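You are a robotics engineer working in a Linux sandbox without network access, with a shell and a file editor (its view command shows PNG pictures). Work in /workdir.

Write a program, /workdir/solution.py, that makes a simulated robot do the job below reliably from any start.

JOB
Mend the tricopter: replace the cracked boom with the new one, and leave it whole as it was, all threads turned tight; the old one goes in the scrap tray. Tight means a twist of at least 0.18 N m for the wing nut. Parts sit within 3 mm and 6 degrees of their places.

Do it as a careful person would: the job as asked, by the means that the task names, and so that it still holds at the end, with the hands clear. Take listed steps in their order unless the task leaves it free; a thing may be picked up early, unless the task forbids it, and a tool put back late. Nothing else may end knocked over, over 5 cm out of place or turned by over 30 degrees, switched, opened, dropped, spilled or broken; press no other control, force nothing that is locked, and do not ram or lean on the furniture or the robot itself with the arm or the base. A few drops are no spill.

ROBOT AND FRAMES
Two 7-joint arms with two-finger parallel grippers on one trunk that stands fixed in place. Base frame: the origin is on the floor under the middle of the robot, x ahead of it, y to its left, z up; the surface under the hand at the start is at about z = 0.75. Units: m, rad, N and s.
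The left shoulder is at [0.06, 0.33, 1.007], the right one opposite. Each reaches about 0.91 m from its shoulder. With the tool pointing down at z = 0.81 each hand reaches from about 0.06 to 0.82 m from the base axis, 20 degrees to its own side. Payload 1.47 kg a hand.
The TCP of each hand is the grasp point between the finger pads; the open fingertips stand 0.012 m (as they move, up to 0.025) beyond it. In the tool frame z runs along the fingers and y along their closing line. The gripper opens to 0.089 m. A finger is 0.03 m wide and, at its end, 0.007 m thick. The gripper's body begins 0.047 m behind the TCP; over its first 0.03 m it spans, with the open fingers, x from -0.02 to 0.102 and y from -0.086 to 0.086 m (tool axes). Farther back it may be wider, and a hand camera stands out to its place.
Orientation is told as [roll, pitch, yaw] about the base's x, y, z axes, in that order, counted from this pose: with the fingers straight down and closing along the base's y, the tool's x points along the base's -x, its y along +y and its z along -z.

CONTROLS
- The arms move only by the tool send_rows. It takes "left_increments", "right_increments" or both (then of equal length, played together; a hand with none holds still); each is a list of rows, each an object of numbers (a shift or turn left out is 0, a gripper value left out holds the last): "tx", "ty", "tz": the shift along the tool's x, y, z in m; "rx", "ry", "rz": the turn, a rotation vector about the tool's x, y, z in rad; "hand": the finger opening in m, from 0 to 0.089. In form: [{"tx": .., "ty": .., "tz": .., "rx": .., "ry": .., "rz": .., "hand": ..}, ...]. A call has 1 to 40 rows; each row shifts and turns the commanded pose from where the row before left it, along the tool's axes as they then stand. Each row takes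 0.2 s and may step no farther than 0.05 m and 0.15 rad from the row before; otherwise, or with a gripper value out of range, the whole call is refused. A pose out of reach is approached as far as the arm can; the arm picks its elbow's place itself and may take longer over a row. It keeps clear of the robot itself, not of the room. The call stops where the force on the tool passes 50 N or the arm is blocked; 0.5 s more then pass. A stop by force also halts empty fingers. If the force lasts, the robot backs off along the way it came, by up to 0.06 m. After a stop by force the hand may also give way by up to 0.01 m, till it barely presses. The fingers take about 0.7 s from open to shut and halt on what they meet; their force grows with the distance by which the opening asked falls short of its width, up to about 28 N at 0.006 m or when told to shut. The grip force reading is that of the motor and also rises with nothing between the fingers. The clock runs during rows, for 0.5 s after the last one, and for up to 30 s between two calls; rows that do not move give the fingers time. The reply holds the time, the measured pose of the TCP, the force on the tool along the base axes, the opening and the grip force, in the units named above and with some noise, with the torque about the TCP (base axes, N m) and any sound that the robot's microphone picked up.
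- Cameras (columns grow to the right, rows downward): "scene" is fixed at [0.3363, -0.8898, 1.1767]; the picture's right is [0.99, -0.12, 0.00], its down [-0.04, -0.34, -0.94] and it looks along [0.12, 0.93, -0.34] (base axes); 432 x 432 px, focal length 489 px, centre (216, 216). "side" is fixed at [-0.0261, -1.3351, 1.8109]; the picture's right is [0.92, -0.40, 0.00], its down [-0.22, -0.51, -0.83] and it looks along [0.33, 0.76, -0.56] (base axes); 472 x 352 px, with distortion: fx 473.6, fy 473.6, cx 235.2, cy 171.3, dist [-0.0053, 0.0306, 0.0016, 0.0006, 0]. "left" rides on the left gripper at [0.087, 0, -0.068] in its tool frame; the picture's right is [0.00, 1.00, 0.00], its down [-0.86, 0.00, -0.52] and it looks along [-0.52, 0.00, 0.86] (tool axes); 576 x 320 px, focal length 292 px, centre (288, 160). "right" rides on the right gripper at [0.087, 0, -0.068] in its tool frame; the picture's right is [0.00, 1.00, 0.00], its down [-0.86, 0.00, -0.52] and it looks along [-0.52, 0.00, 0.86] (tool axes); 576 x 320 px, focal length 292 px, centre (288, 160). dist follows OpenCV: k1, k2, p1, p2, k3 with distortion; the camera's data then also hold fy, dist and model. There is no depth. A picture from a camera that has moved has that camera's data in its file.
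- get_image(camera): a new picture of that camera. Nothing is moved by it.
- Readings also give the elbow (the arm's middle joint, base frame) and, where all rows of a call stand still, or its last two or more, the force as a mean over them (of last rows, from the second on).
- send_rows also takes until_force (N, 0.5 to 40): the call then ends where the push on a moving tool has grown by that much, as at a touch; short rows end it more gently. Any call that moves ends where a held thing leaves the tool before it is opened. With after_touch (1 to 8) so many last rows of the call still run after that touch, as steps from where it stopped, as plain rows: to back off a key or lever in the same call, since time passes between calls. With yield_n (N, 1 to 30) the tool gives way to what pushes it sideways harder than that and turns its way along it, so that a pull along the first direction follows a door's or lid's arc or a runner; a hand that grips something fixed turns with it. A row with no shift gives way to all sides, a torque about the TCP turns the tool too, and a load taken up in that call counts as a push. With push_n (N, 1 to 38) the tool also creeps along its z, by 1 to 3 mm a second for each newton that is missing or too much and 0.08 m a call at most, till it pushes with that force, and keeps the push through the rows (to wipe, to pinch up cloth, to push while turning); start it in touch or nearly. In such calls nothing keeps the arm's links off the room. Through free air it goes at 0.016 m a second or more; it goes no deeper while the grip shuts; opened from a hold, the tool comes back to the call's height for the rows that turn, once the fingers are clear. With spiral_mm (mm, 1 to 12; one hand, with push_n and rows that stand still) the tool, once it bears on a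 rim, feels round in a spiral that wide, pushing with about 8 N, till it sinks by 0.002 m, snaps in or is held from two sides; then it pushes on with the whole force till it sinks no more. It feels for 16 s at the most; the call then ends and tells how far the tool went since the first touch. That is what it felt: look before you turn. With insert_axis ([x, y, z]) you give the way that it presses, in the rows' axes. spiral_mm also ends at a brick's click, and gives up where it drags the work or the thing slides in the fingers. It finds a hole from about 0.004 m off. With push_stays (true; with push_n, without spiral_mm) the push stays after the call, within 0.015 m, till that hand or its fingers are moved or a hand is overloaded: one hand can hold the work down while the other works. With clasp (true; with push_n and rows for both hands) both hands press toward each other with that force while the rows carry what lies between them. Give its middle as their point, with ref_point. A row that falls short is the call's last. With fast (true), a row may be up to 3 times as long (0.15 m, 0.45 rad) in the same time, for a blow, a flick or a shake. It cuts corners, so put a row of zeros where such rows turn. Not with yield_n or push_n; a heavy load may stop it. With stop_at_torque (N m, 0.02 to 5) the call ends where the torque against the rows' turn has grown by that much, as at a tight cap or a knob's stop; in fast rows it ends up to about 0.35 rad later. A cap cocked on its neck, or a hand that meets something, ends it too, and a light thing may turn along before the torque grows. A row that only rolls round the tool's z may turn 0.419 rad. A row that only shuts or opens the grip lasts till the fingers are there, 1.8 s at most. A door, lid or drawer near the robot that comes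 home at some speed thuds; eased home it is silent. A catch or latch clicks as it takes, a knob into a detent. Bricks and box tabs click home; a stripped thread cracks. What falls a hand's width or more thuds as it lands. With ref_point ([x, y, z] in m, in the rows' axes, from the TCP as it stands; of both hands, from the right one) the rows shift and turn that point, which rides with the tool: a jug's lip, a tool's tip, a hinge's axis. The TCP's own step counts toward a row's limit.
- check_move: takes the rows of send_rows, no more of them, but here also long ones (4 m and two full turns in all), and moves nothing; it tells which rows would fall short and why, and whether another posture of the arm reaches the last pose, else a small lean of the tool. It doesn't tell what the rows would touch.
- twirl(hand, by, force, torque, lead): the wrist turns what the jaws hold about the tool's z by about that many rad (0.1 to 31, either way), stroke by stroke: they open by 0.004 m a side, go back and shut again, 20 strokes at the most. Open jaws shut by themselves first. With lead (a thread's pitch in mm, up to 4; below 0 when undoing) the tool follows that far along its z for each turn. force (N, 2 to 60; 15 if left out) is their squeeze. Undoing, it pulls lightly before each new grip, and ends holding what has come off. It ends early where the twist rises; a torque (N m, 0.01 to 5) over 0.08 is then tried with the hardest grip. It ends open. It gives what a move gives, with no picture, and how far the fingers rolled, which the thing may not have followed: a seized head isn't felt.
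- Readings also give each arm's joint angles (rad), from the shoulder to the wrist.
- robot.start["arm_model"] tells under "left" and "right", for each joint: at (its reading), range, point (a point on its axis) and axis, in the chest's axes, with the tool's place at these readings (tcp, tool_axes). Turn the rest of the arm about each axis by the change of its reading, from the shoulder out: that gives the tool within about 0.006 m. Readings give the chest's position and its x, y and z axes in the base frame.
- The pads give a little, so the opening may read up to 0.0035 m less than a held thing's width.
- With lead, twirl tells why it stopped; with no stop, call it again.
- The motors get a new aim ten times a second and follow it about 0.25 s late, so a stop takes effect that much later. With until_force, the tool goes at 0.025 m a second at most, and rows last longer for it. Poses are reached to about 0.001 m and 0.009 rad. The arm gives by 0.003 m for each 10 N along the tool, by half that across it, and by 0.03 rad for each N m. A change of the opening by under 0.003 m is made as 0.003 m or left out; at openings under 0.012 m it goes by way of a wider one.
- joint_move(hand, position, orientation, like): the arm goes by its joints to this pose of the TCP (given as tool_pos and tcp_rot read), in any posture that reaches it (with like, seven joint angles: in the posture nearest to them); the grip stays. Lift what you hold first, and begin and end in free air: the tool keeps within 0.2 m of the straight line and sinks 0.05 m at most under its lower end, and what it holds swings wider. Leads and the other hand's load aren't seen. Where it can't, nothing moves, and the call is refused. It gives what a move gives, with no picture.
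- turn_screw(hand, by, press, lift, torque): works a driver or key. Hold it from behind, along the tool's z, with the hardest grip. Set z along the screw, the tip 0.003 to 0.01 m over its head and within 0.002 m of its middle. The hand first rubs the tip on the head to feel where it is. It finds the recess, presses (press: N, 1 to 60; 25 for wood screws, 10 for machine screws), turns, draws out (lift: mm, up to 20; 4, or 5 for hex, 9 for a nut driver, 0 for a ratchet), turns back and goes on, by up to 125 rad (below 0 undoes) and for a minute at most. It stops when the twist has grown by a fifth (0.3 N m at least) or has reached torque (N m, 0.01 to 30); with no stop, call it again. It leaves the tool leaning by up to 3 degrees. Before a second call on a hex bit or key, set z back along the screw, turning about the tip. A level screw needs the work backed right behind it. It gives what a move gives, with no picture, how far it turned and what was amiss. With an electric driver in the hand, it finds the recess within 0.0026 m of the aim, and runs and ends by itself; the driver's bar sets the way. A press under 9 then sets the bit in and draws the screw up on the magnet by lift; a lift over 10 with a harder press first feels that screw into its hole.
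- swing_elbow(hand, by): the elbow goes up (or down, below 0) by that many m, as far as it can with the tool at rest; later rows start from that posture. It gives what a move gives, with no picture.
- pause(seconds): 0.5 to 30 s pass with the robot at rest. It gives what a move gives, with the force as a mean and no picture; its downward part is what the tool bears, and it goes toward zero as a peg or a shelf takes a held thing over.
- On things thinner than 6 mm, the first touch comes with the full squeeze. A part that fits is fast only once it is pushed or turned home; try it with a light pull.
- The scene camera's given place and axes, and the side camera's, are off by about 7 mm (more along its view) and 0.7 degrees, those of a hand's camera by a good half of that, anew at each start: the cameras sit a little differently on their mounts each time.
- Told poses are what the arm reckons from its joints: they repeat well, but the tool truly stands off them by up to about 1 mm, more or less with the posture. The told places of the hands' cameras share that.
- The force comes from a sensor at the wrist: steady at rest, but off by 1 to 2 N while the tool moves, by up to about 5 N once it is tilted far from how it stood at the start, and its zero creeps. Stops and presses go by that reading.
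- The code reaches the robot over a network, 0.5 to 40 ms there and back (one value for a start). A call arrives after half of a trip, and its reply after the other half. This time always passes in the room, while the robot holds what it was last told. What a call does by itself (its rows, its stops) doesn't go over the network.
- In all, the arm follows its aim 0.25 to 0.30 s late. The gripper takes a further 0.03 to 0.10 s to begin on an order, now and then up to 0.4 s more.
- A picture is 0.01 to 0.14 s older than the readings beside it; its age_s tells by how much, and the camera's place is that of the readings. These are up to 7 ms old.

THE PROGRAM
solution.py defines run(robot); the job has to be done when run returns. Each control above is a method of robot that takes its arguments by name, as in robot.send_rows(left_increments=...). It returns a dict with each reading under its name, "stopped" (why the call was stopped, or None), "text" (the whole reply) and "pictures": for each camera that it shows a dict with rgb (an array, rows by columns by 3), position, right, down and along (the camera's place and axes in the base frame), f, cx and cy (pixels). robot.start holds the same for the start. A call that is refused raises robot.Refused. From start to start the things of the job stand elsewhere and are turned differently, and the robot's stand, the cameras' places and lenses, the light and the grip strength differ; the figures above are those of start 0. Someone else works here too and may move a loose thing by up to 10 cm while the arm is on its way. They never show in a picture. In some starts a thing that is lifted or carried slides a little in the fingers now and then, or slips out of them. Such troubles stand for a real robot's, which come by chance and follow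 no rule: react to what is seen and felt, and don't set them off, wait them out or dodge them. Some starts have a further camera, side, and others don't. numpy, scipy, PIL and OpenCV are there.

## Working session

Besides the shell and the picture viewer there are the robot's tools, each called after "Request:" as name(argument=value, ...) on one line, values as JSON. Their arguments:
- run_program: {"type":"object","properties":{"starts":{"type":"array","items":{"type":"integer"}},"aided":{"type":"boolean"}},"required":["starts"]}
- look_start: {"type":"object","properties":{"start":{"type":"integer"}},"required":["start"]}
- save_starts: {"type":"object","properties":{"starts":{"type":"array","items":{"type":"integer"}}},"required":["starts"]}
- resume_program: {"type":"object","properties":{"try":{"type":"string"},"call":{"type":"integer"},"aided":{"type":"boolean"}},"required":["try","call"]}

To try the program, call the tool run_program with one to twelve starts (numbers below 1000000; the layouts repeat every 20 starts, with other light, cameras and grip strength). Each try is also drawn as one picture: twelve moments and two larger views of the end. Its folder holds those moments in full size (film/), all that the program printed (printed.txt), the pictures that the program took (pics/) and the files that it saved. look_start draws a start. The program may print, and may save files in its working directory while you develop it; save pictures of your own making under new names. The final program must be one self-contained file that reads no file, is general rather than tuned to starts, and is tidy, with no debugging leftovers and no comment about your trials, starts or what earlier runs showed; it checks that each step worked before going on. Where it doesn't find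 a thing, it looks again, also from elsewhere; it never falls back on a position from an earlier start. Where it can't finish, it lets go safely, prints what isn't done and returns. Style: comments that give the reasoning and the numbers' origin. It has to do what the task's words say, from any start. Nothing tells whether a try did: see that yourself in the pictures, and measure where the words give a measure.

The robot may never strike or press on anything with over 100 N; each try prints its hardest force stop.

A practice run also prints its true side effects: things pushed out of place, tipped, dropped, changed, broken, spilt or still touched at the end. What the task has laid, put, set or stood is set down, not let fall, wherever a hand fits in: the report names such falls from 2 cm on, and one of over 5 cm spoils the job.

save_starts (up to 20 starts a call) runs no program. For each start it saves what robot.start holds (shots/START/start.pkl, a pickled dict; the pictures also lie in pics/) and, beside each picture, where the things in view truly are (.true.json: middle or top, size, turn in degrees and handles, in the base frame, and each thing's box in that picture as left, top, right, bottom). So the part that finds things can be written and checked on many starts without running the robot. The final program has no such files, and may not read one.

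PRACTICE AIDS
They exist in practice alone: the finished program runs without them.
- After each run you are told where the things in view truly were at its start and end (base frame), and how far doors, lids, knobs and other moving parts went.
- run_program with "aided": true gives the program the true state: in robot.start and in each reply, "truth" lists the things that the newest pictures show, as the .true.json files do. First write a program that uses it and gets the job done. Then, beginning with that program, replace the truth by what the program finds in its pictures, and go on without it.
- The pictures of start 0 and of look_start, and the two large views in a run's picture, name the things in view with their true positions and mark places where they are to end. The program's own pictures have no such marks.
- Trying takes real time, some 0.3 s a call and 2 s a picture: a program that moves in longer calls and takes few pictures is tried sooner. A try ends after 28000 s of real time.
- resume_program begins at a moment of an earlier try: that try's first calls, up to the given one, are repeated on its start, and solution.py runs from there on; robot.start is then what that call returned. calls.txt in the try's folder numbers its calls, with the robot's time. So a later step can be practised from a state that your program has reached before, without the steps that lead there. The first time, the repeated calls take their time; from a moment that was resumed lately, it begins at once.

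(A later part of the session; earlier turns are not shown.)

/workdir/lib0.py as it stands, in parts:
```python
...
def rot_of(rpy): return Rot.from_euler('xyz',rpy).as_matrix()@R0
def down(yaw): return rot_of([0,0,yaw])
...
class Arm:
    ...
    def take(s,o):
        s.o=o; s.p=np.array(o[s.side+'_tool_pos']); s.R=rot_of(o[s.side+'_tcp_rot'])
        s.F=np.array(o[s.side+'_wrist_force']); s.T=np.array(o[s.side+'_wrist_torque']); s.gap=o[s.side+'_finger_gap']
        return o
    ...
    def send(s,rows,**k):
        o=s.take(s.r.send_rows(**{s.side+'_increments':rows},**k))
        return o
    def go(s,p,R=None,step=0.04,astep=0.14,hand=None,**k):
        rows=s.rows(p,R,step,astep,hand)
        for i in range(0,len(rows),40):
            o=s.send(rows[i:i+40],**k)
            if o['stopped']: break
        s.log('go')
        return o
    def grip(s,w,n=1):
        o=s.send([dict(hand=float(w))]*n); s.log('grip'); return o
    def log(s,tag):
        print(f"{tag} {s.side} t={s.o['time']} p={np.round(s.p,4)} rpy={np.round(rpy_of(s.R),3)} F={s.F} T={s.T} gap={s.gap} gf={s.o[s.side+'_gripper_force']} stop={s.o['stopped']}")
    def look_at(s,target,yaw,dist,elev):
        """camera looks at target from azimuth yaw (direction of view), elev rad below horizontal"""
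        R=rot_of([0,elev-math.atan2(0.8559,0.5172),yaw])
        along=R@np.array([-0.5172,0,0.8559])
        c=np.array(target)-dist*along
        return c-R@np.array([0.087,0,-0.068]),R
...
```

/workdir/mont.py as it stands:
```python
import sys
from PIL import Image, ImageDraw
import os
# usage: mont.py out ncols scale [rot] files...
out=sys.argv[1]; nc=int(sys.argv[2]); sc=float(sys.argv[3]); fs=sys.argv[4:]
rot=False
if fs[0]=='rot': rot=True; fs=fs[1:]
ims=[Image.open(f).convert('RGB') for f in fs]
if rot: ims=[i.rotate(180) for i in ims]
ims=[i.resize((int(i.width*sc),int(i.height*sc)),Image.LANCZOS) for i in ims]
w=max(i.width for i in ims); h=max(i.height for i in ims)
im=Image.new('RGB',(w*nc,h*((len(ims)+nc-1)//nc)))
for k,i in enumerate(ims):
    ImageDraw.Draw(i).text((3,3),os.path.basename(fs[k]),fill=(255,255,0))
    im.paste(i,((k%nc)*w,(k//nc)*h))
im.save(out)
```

View /workdir/v/a.png

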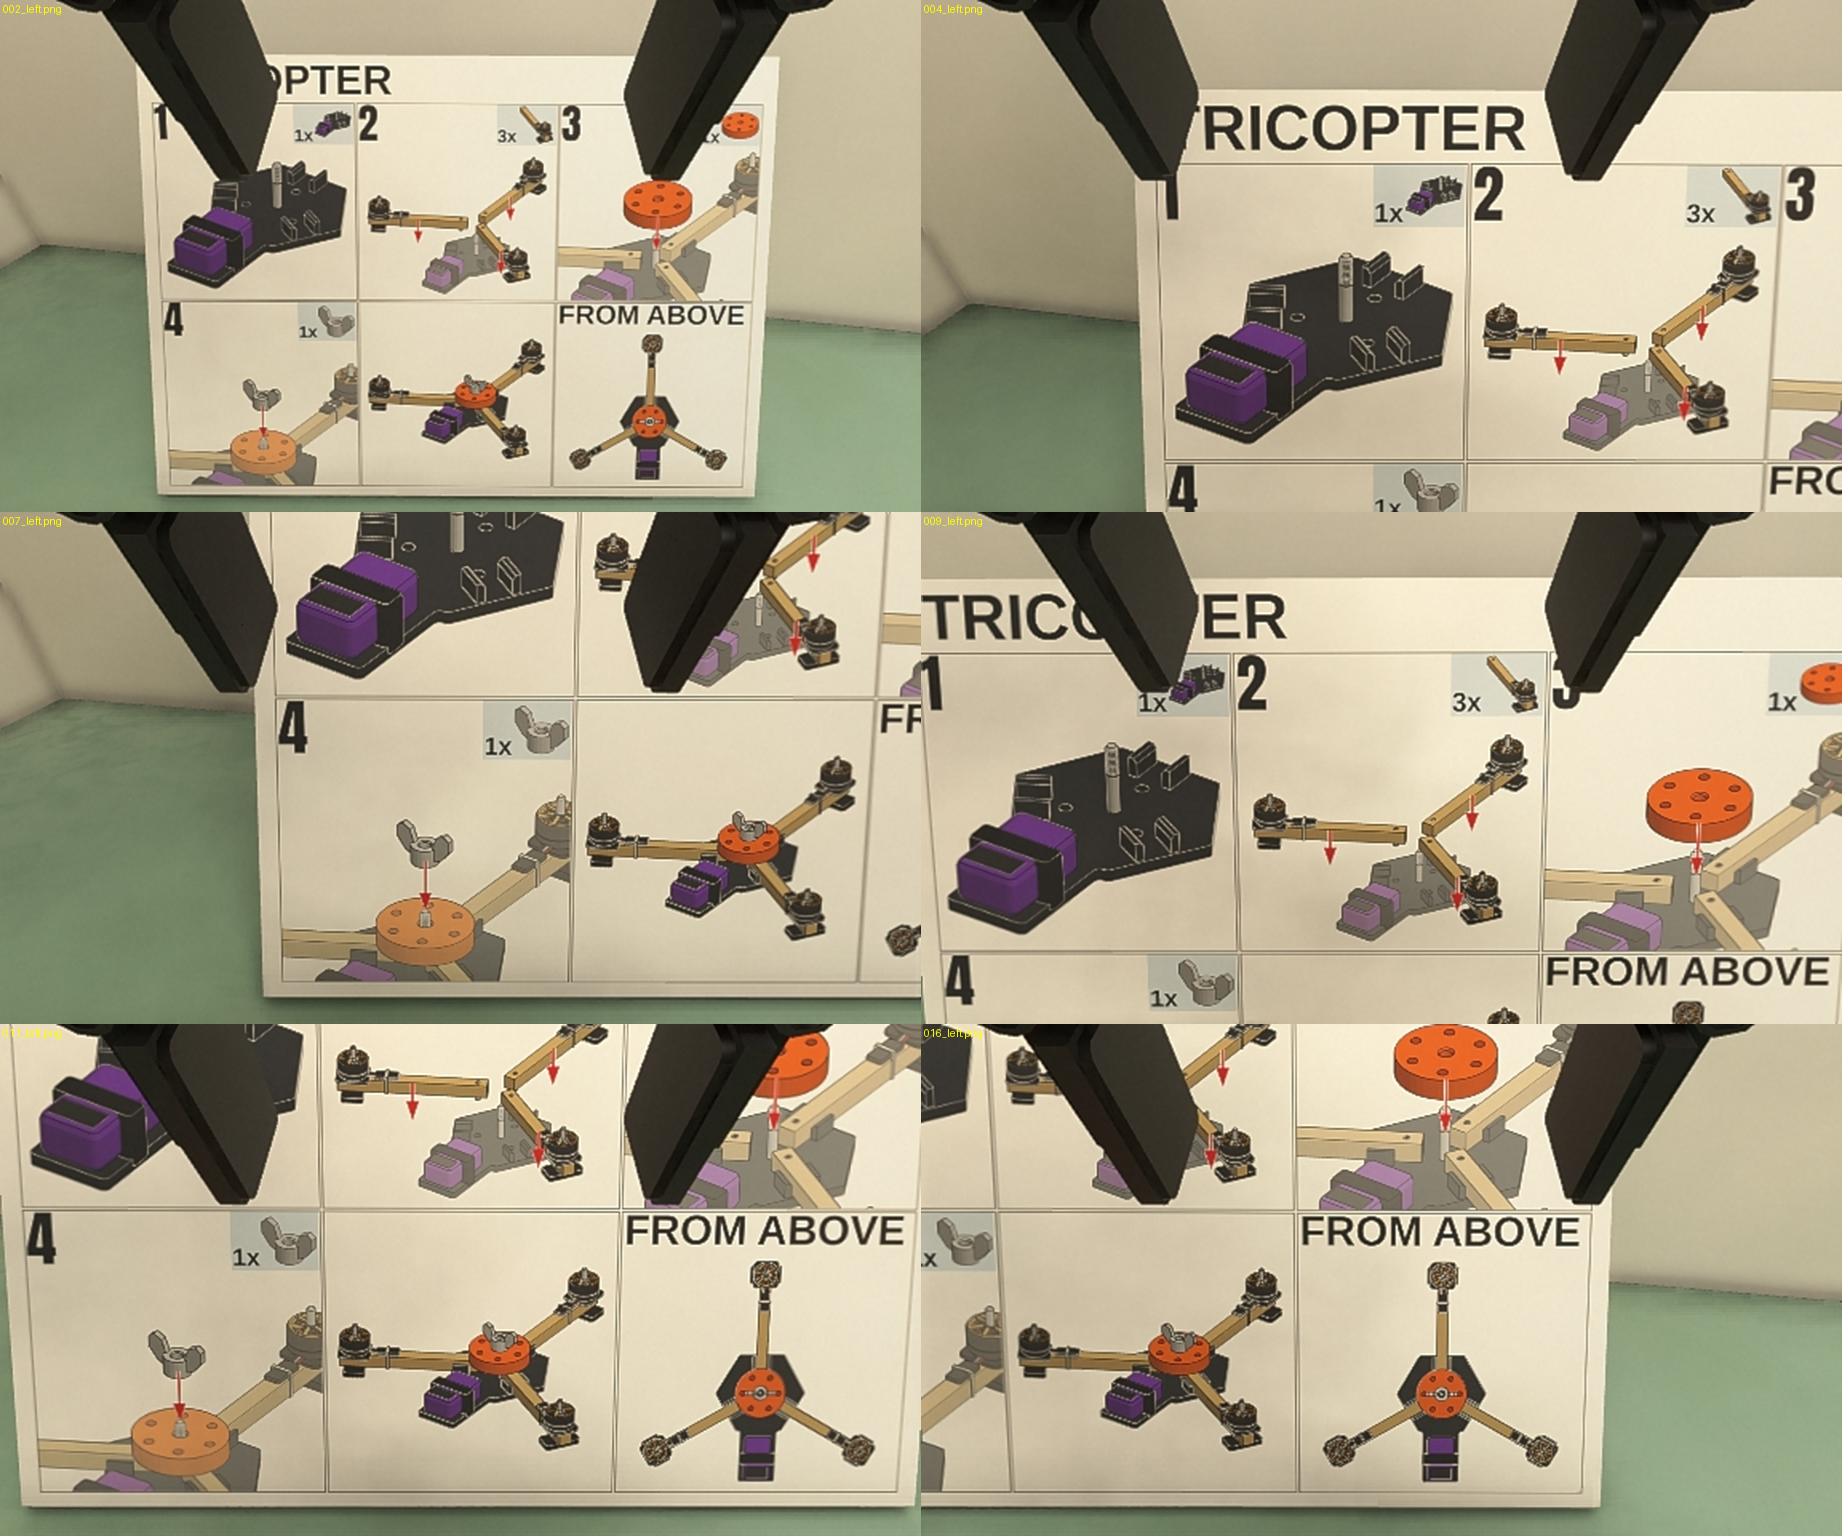

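View /workdir/v/b.png

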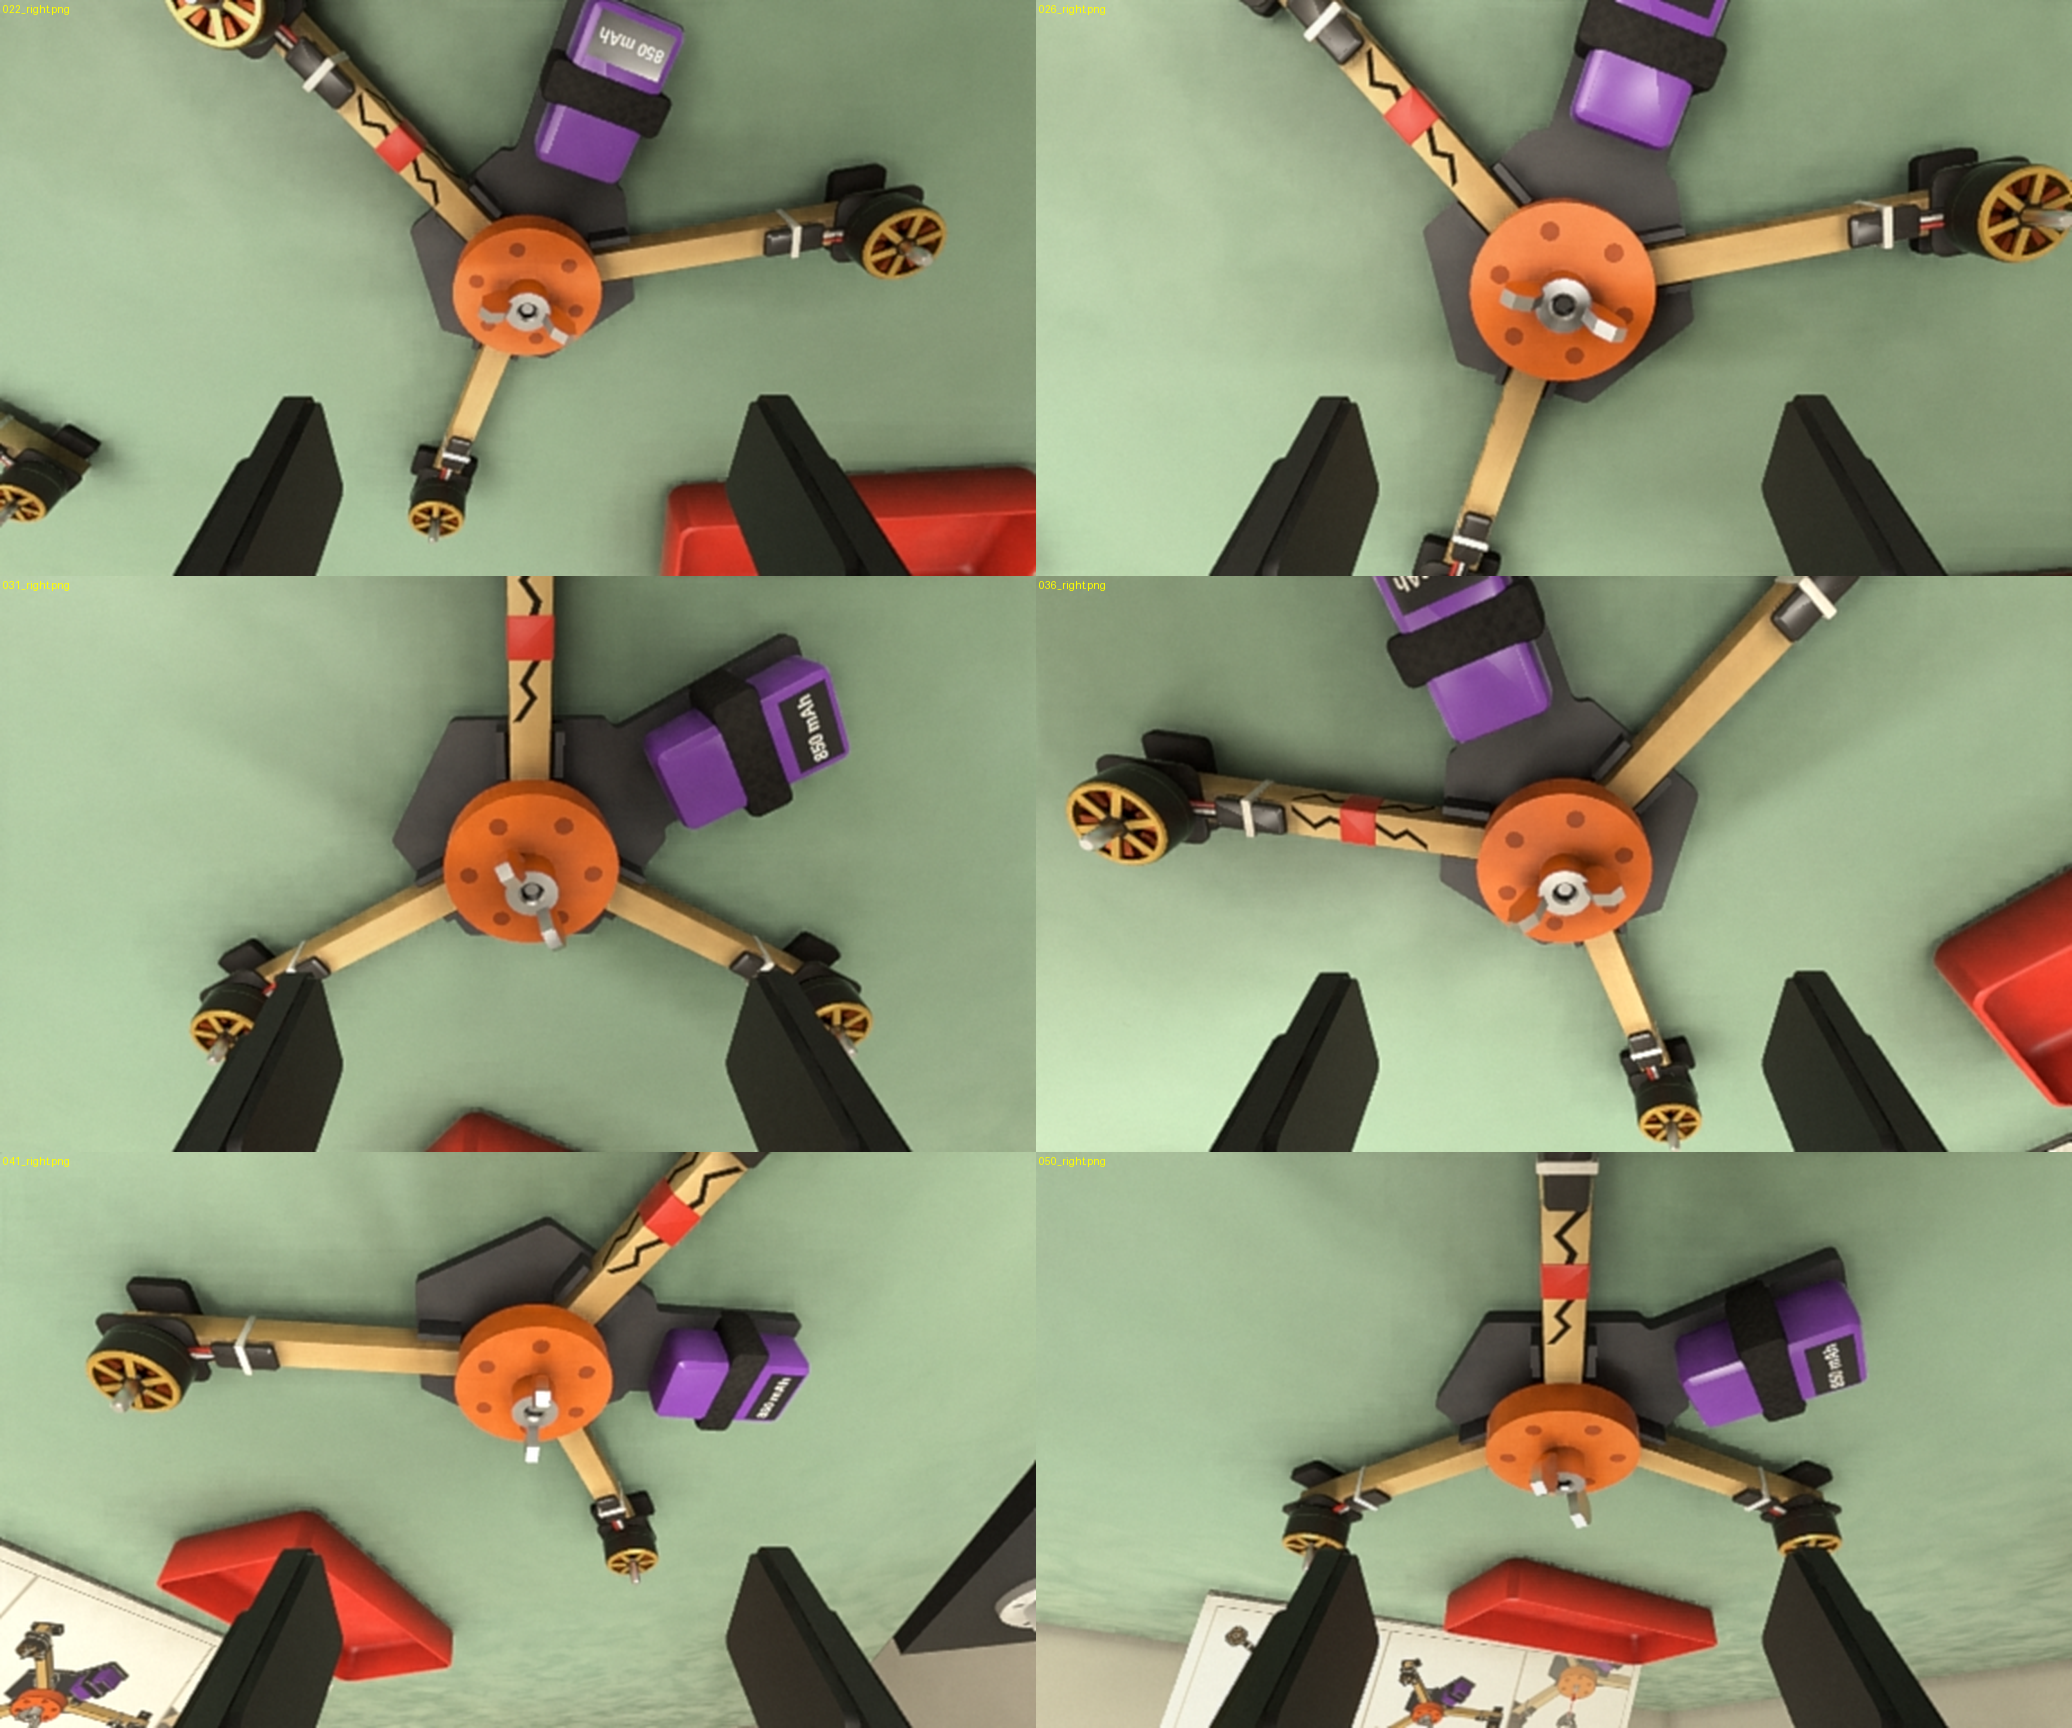

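View /workdir/v/c.png

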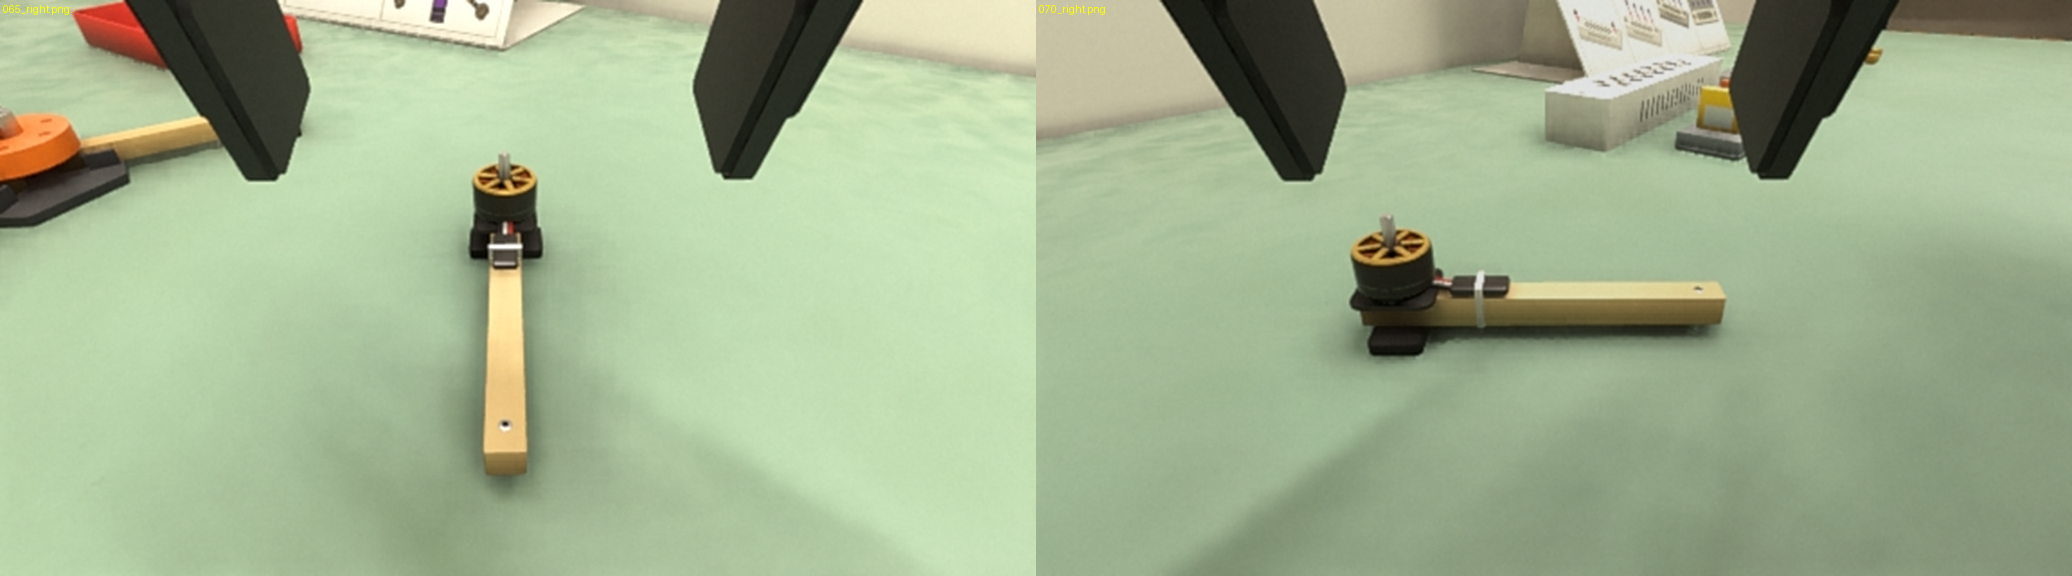

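```bash
cd /workdir; cat > e2.py <<'E'
def tr(o,names=('tricopter hub','wing nut','clamp disc')):
    for t in o['truth']:
        if t['name'] in names: print('    ',t['name'],t['centre'],t['yaw'],t['tilt'],t['foot_top_z'])
def run(robot):
    R=Arm(robot,'right'); L=Arm(robot,'left')
    def pic(c):
        o=robot.get_image(camera=c); tr(o); return o
    hub=np.array([0.44,-0.042,0.79])
    L.go([0.35,0.35,1.05])
    # side views of the nut
    for yaw,dist,el in ((-0.349,0.13,0.45),(-0.349,0.13,1.03),(-0.349-1.57,0.13,0.5)):
        p,Rm=R.look_at(hub,yaw,dist,el)
        print(p)
        R.go(R.p+[0,0,0.04]); R.go(p+[0,0,0.04],Rm);R.go(p,Rm); pic('right')
    R.go(R.p+[0,0,0.04])
    yaw=math.radians(-110)
    R.go([0.44,-0.042,0.87],down(yaw),hand=0.03)
    R.go([0.44,-0.042,0.84],down(yaw))
    pic('right')
    R.go([0.44,-0.042,0.817],down(yaw),until_force=5)
    pic('right')
    R.grip(0.0)
    pic('right')
    o=robot.twirl(hand='right',by=-3.14,force=30,lead=-1.0); R.take(o); print(o['text'])
    pic('right');pic('scene')
    o=robot.twirl(hand='right',by=-6.28,force=30,lead=-1.0); R.take(o); print(o['text'])
    pic('right');pic('scene')
E
cat lib0.py e2.py > solution.py
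```

```text
(no output)
```

Request:
run_program(starts=[0], aided=true)

```text
start 0: the program ran to its end; ended at 81 s after 27 calls; force stops 0; side effects: none; picture: runs/003_start0/film.png
truly, at the start (base frame, m): tricopter hub middle [0.412, -0.032, 0.769], turned -110.0 degrees; boom middle [0.51, -0.319, 0.774], turned 38.0 degrees; boom middle [0.515, -0.068, 0.774], turned -20.0 degrees; boom middle [0.425, 0.036, 0.774], turned 100.0 degrees; clamp disc middle [0.44, -0.042, 0.774], turned -110.0 degrees; wing nut middle [0.44, -0.042, 0.791], turned -110.0 degrees; cracked boom middle [0.379, -0.093, 0.774], turned -140.0 degrees; tri scrap top [0.623, 0.141, 0.754], turned 94.0 degrees; scrap tray middle [0.623, 0.141, 0.765], turned 94.0 degrees; leaflet middle [0.85, 0.128, 0.883], turned -81.0 degrees
truly, at the end (base frame, m): tricopter hub middle [0.4, -0.083, 0.769], turned -27.0 degrees; boom middle [0.51, -0.319, 0.774], turned 38.0 degrees; boom middle [0.45, 0.014, 0.774], turned 63.0 degrees; boom middle [0.334, -0.061, 0.774], turned -177.0 degrees; clamp disc middle [0.414, -0.057, 0.774], turned -27.0 degrees; wing nut middle [0.414, -0.057, 0.791], turned -42.0 degrees; cracked boom middle [0.457, -0.124, 0.774], turned -57.0 degrees; tri scrap top [0.623, 0.141, 0.754], turned 94.0 degrees; scrap tray middle [0.623, 0.141, 0.765], turned 94.0 degrees; leaflet middle [0.85, 0.128, 0.883], turned -81.0 degrees
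8, 0.78]
     wing nut [0.44, -0.042, 0.791] -110.0 0 [0.78, 0.801]
time: 53.2
left_tool_pos: [0.3496, 0.35, 1.0502]
left_tcp_rot: [0.0, 0.0, -0.002]
left_wrist_force: [0.1, 0.1, 0.0]
left_mean force: [0.09, 0.03, 0.06]
left_wrist_torque: [0.0, 0.03, 0.0]
left_finger_gap: 0.0888
left_gripper_force: 0.0
left_joint angles: [0.963, -0.922, -0.658, 2.337, -0.51, 1.606, -2.634]
left_elbow: [-0.0319, 0.5189, 1.217]
right_tool_pos: [0.4391, -0.0427, 0.8169]
right_tcp_rot: [0.004, 0.003, -1.934]
right_wrist_force: [0.2, 0.2, 0.0]
right_mean force: [0.08, 0.06, 0.03]
right_wrist_torque: [-0.03, 0.02, 0.01]
right_finger_gap: 0.0328
right_gripper_force: 0.0
right_joint angles: [1.061, 0.264, -0.417, 2.21, 0.164, 0.689, -0.677]
right_elbow: [0.1378, -0.233, 1.277]
chest position: [0.0, 0.0001, 1.0072]
chest axes: [[1.0, 0.0, 0.0], [0.0, 1.0, 0.0], [0.0, 0.0, 1.0]]
fingers rolled: -3.142
strokes: 4
     tricopter hub [0.409, -0.039, 0.769] -102.0 0 [0.75, 0.788]
     clamp disc [0.438, -0.046, 0.774] -101.0 0 [0.768, 0.78]
     wing nut [0.438, -0.045, 0.791] -111.0 0 [0.78, 0.801]
     tricopter hub [0.409, -0.039, 0.769] -102.0 0 [0.75, 0.788]
     clamp disc [0.438, -0.046, 0.774] -101.0 0 [0.768, 0.78]
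     wing nut [0.438, -0.045, 0.791] -111.0 0 [0.78, 0.801]
time: 80.5
left_tool_pos: [0.3496, 0.35, 1.0502]
left_tcp_rot: [0.0, 0.0, -0.002]
left_wrist_force: [0.0, -0.1, 0.1]
left_mean force: [-0.01, -0.01, 0.12]
left_wrist_torque: [0.03, 0.0, 0.02]
left_finger_gap: 0.0888
left_gripper_force: 0.0
left_joint angles: [0.963, -0.922, -0.658, 2.337, -0.51, 1.606, -2.634]
left_elbow: [-0.0319, 0.5189, 1.217]
right_tool_pos: [0.4391, -0.0428, 0.8137]
right_tcp_rot: [0.0, 0.011, -2.976]
right_wrist_force: [0.2, 0.3, 0.2]
right_mean force: [0.1, 0.0, 0.17]
right_wrist_torque: [-0.05, 0.03, 0.01]
right_finger_gap: 0.0
right_gripper_force: 22.2
right_joint angles: [1.009, 0.264, -0.361, 2.217, 0.14, 0.672, 0.382]
right_elbow: [0.1421, -0.235, 1.2769]
chest position: [0.0, 0.0001, 1.0072]
chest axes: [[1.0, 0.0, 0.0], [0.0, 1.0, 0.0], [0.0, 0.0, 1.0]]
fingers rolled: -2.094
strokes: 2
stopped: the grip shut on nothing
     tricopter hub [0.4, -0.083, 0.769] -27.0 0 [0.75, 0.788]
     clamp disc [0.414, -0.057, 0.774] -27.0 0 [0.768, 0.78]
     wing nut [0.414, -0.057, 0.791] -42.0 0 [0.78, 0.801]
     tricopter hub [0.4, -0.083, 0.769] -27.0 0 [0.75, 0.788]
     clamp disc [0.414, -0.057, 0.774] -27.0 0 [0.768, 0.78]
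     wing nut [0.414, -0.057, 0.791] -42.0 0 [0.78, 0.801]
```

```bash
cd /workdir; grep -v '^left_\|^chest' runs/003_start0/printed.txt | cut -c1-200 | head -60; ls runs/003_start0/pics/*.png; P=runs/003_start0/pics; python3 mont.py v/a.png 2 1.7 rot $(ls $P/*right.png | tail -n +2 | head -6)
```

```text
go left t=1.6 p=[0.3499 0.3501 1.05  ] rpy=[-0.002 -0.005  0.   ] F=[0.3 0.3 0.3] T=[-0.05  0.03 -0.01] gap=0.0888 gf=0.1 stop=None
[ 0.43337536 -0.03958932  0.83704202]
go right t=2.5 p=[ 0.4302 -0.17    1.0849] rpy=[ 0.    -0.002  0.   ] F=[ 0.3 -0.1  0.1] T=[ 0.01  0.04 -0.01] gap=0.0888 gf=0.1 stop=None
go right t=4.4 p=[ 0.4336 -0.0411  0.8762] rpy=[-0.002 -0.574 -0.351] F=[-0.3  0.9  0.3] T=[-0.12  0.   -0.07] gap=0.0888 gf=0.0 stop=None
go right t=5.2 p=[ 0.4328 -0.0384  0.8378] rpy=[ 0.    -0.574 -0.351] F=[-0.1  1.   0.5] T=[-0.13  0.02 -0.06] gap=0.0888 gf=0.1 stop=None
     tricopter hub [0.412, -0.032, 0.769] -110.0 0 [0.75, 0.788]
     clamp disc [0.44, -0.042, 0.774] -110.0 0 [0.768, 0.78]
     wing nut [0.44, -0.042, 0.791] -110.0 0 [0.78, 0.801]
[ 0.45868474 -0.0487993   0.83321226]
go right t=6.1 p=[ 0.4328 -0.0395  0.8775] rpy=[ 0.    -0.581 -0.349] F=[-0.1  0.7  0.3] T=[-0.08  0.02 -0.05] gap=0.0888 gf=0.2 stop=None
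go right t=7.8 p=[ 0.4585 -0.0477  0.8733] rpy=[ 0.     0.004 -0.347] F=[ 0.   0.3 -0.1] T=[-0.05  0.    0.01] gap=0.0888 gf=0.0 stop=None
go right t=8.7 p=[ 0.4593 -0.049   0.8335] rpy=[-0.002  0.004 -0.347] F=[ 0.3 -0.1  0.3] T=[ 0.01  0.03 -0.01] gap=0.0888 gf=0.1 stop=None
     tricopter hub [0.412, -0.032, 0.769] -110.0 0 [0.75, 0.788]
     clamp disc [0.44, -0.042, 0.774] -110.0 0 [0.768, 0.78]
     wing nut [0.44, -0.042, 0.791] -110.0 0 [0.78, 0.801]
[ 0.44160017 -0.03759175  0.83733557]
go right t=9.7 p=[ 0.4587 -0.0498  0.8734] rpy=[ 0.     0.002 -0.347] F=[ 0.  -0.1 -0.2] T=[ 0.    0.01 -0.02] gap=0.0888 gf=0.1 stop=None
go right t=12.6 p=[ 0.4422 -0.0375  0.8771] rpy=[ 0.    -0.527 -1.925] F=[ 1.6 -0.3  0.5] T=[ 0.02  0.2  -0.1 ] gap=0.0888 gf=0.3 stop=None
go right t=13.3 p=[ 0.4416 -0.038   0.8368] rpy=[-0.    -0.533 -1.915] F=[ 1.3  0.1 -0.3] T=[-0.05  0.17 -0.07] gap=0.0888 gf=0.0 stop=None
     tricopter hub [0.412, -0.032, 0.769] -110.0 0 [0.75, 0.788]
     clamp disc [0.44, -0.042, 0.774] -110.0 0 [0.768, 0.78]
     wing nut [0.44, -0.042, 0.791] -110.0 0 [0.78, 0.801]
go right t=14.3 p=[ 0.4411 -0.0375  0.8772] rpy=[ 0.    -0.529 -1.912] F=[1.1 0.8 0. ] T=[-0.1   0.14 -0.06] gap=0.0888 gf=0.1 stop=None
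go right t=15.8 p=[ 0.4397 -0.0423  0.8702] rpy=[-0.002  0.    -1.92 ] F=[ 0.3 -0.4  0.4] T=[ 0.04  0.05 -0.01] gap=0.03 gf=0.1 stop=None
go right t=16.5 p=[ 0.4409 -0.0419  0.8402] rpy=[-0.002 -0.002 -1.92 ] F=[0.3 0.1 0.1] T=[-0.02  0.05  0.01] gap=0.03 gf=0.2 stop=None
     tricopter hub [0.412, -0.032, 0.769] -110.0 0 [0.75, 0.788]
     clamp disc [0.44, -0.042, 0.774] -110.0 0 [0.768, 0.78]
     wing nut [0.44, -0.042, 0.791] -110.0 0 [0.78, 0.801]
go right t=18.0 p=[ 0.4395 -0.0421  0.8166] rpy=[-0.002 -0.002 -1.92 ] F=[ 0.1 -0.1  0.1] T=[0.   0.03 0.  ] gap=0.0295 gf=0.0 stop=None
     tricopter hub [0.412, -0.032, 0.769] -110.0 0 [0.75, 0.788]
     clamp disc [0.44, -0.042, 0.774] -110.0 0 [0.768, 0.78]
     wing nut [0.44, -0.042, 0.791] -110.0 0 [0.78, 0.801]
grip right t=19.1 p=[ 0.4396 -0.0419  0.8167] rpy=[ 0.007  0.    -1.918] F=[ 0.7  0.1 -0.1] T=[0.04 0.02 0.05] gap=0.0041 gf=25.7 stop=None
     tricopter hub [0.412, -0.032, 0.769] -110.0 0 [0.75, 0.788]
     clamp disc [0.44, -0.042, 0.774] -110.0 0 [0.768, 0.78]
     wing nut [0.44, -0.042, 0.791] -110.0 0 [0.78, 0.801]
time: 53.2
right_tool_pos: [0.4391, -0.0427, 0.8169]
right_tcp_rot: [0.004, 0.003, -1.934]
right_wrist_force: [0.2, 0.2, 0.0]
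right_mean force: [0.08, 0.06, 0.03]
right_wrist_torque: [-0.03, 0.02, 0.01]
right_finger_gap: 0.0328
right_gripper_force: 0.0
right_joint angles: [1.061, 0.264, -0.417, 2.21, 0.164, 0.689, -0.677]
right_elbow: [0.1378, -0.233, 1.277]
fingers rolled: -3.142
strokes: 4
     tricopter hub [0.409, -0.039, 0.769] -102.0 0 [0.75, 0.788]
     clamp disc [0.438, -0.046, 0.774] -101.0 0 [0.768, 0.78]
     wing nut [0.438, -0.045, 0.791] -111.0 0 [0.78, 0.801]
     tricopter hub [0.409, -0.039, 0.769] -102.0 0 [0.75, 0.788]
     clamp disc [0.438, -0.046, 0.774] -101.0 0 [0.768, 0.78]
     wing nut [0.438, -0.045, 0.791] -111.0 0 [0.78, 0.801]
time: 80.5
right_tool_pos: [0.4391, -0.0428, 0.8137]
right_tcp_rot: [0.0, 0.011, -2.976]
right_wrist_force: [0.2, 0.3, 0.2]
right_mean force: [0.1, 0.0, 0.17]
right_wrist_torque: [-0.05, 0.03, 0.01]
runs/003_start0/pics/000_left.png
runs/003_start0/pics/000_right.png
runs/003_start0/pics/000_scene.png
runs/003_start0/pics/000_side.png
runs/003_start0/pics/006_right.png
runs/003_start0/pics/010_right.png
runs/003_start0/pics/015_right.png
runs/003_start0/pics/019_right.png
runs/003_start0/pics/022_right.png
runs/003_start0/pics/024_right.png
runs/003_start0/pics/027_right.png
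runs/003_start0/pics/028_scene.png
runs/003_start0/pics/031_right.png
runs/003_start0/pics/032_scene.png
```

View /workdir/v/a.png

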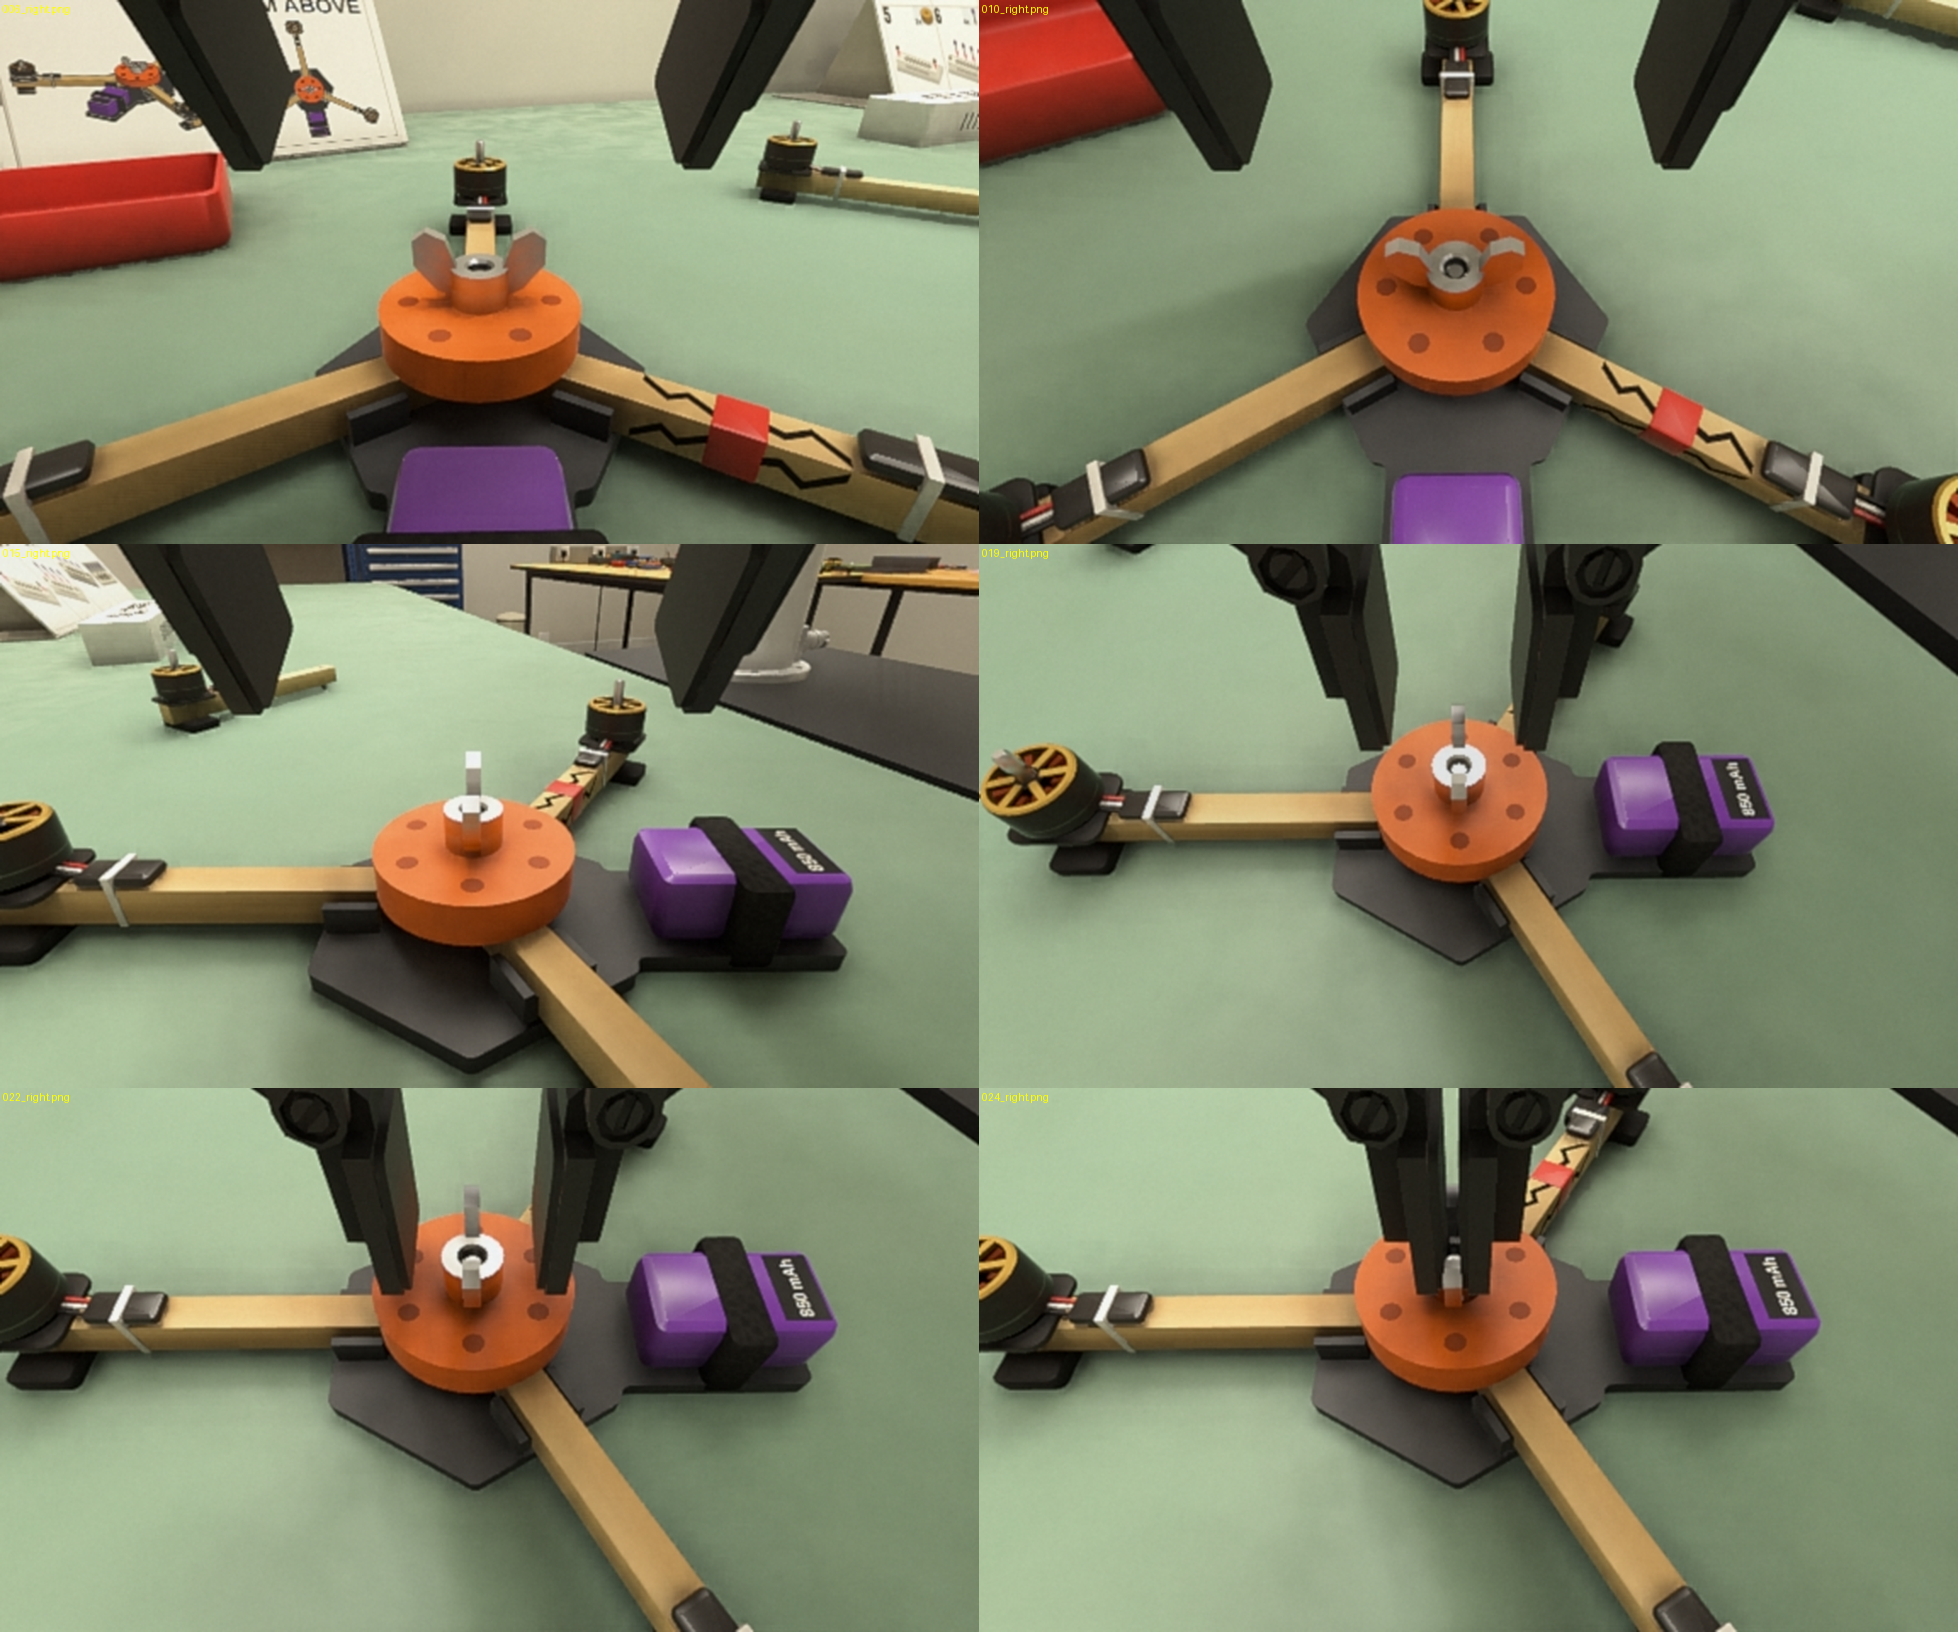

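```bash
cd /workdir; cat > e3.py <<'E'
def tr(o,names=('tricopter hub','wing nut','clamp disc')):
    print('    ',' | '.join(f"{t['name']} {t['centre']} {t['yaw']} {t['tilt']} {t['foot_top_z']}" for t in o['truth'] if t['name'] in names))
def run(robot):
    R=Arm(robot,'right'); L=Arm(robot,'left')
    def pic(c):
        o=robot.get_image(camera=c); tr(o); return o
    hub=np.array([0.44,-0.042,0.0])
    phi=math.radians(100); u=np.array([math.cos(phi),math.sin(phi),0])
    Rl=rot_of([0,-0.5,phi+math.pi]); 
    m=hub+0.132*u+[0,0,0.779]
    tcp=m-Rl[:,2]*0.018
    R.go([0.42,-0.25,1.0])
    # left has to turn by +280 deg: go in steps
    L.go([0.42,0.2,0.95],down(1.6)); L.go([0.42,0.2,0.95],down(3.2)); L.go([0.42,0.2,0.95],down(phi+math.pi))
    print(L.o['left_joint angles'])
    L.go(tcp+[0,0,0.06],Rl,hand=0.05); pic('left')
    L.go(tcp,Rl,until_force=5); pic('left')
    L.grip(0.0); pic('left'); pic('scene')
    yaw=math.radians(-110-180)
    R.go([0.44,-0.1,0.95],down(-2.0));R.go([0.44,-0.06,0.9],down(-4.0),hand=0.045);print(R.o['right_joint angles'])
    R.go([0.44,-0.042,0.85],down(yaw)); print(R.o['right_joint angles'])
    for i in range(3): R.send([{}]); R.log('zero')
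    for i in range(5): R.send([dict(tx=0.0003)]); R.log('tx')
    for i in range(5): R.send([dict(tx=-0.0003)]); R.log('-tx')
    for i in range(4): R.send([dict(ty=0.0003)]); R.log('ty')
    for i in range(4): R.send([dict(ty=-0.0003)]); R.log('-ty')
    for i in range(4): R.go([0.44,-0.042,0.85],down(yaw))
    R.go([0.44,-0.042,0.817],down(yaw),until_force=5)
    pic('right'); pic('scene')
    for k in range(10):
        R.grip(0.0)
        if k==0:
            for j in range(8):
                R.send([dict(rz=-0.04)]); R.log('rz'); print('L',R.o['left_wrist_force'],R.o['left_wrist_torque'])
            pic('right')
            R.send([dict(rz=-(math.pi-0.32)/8,tz=-0.0005/8)]*8); R.log('turn')
        else:
            R.send([dict(rz=-math.pi/8,tz=-0.0005/8)]*8); R.log('turn')
        pic('right')
        R.send([dict(tz=-0.001),{},{}]); R.log('pull'); print(R.o.get('right_mean force'))
        pic('right')
        R.send([dict(tz=0.001)]); R.log('back')
        R.grip(0.045)
        R.send([dict(rz=math.pi/8)]*8); R.log('return')
        o=pic('right')
        nz=[t for t in o['truth'] if t['name']=='wing nut'][0]['centre'][2]
        R.go([0.44,-0.042,nz+0.026],down(yaw))
    pic('scene')
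E
cat lib0.py e3.py > solution.py
```

```text
(no output)
```

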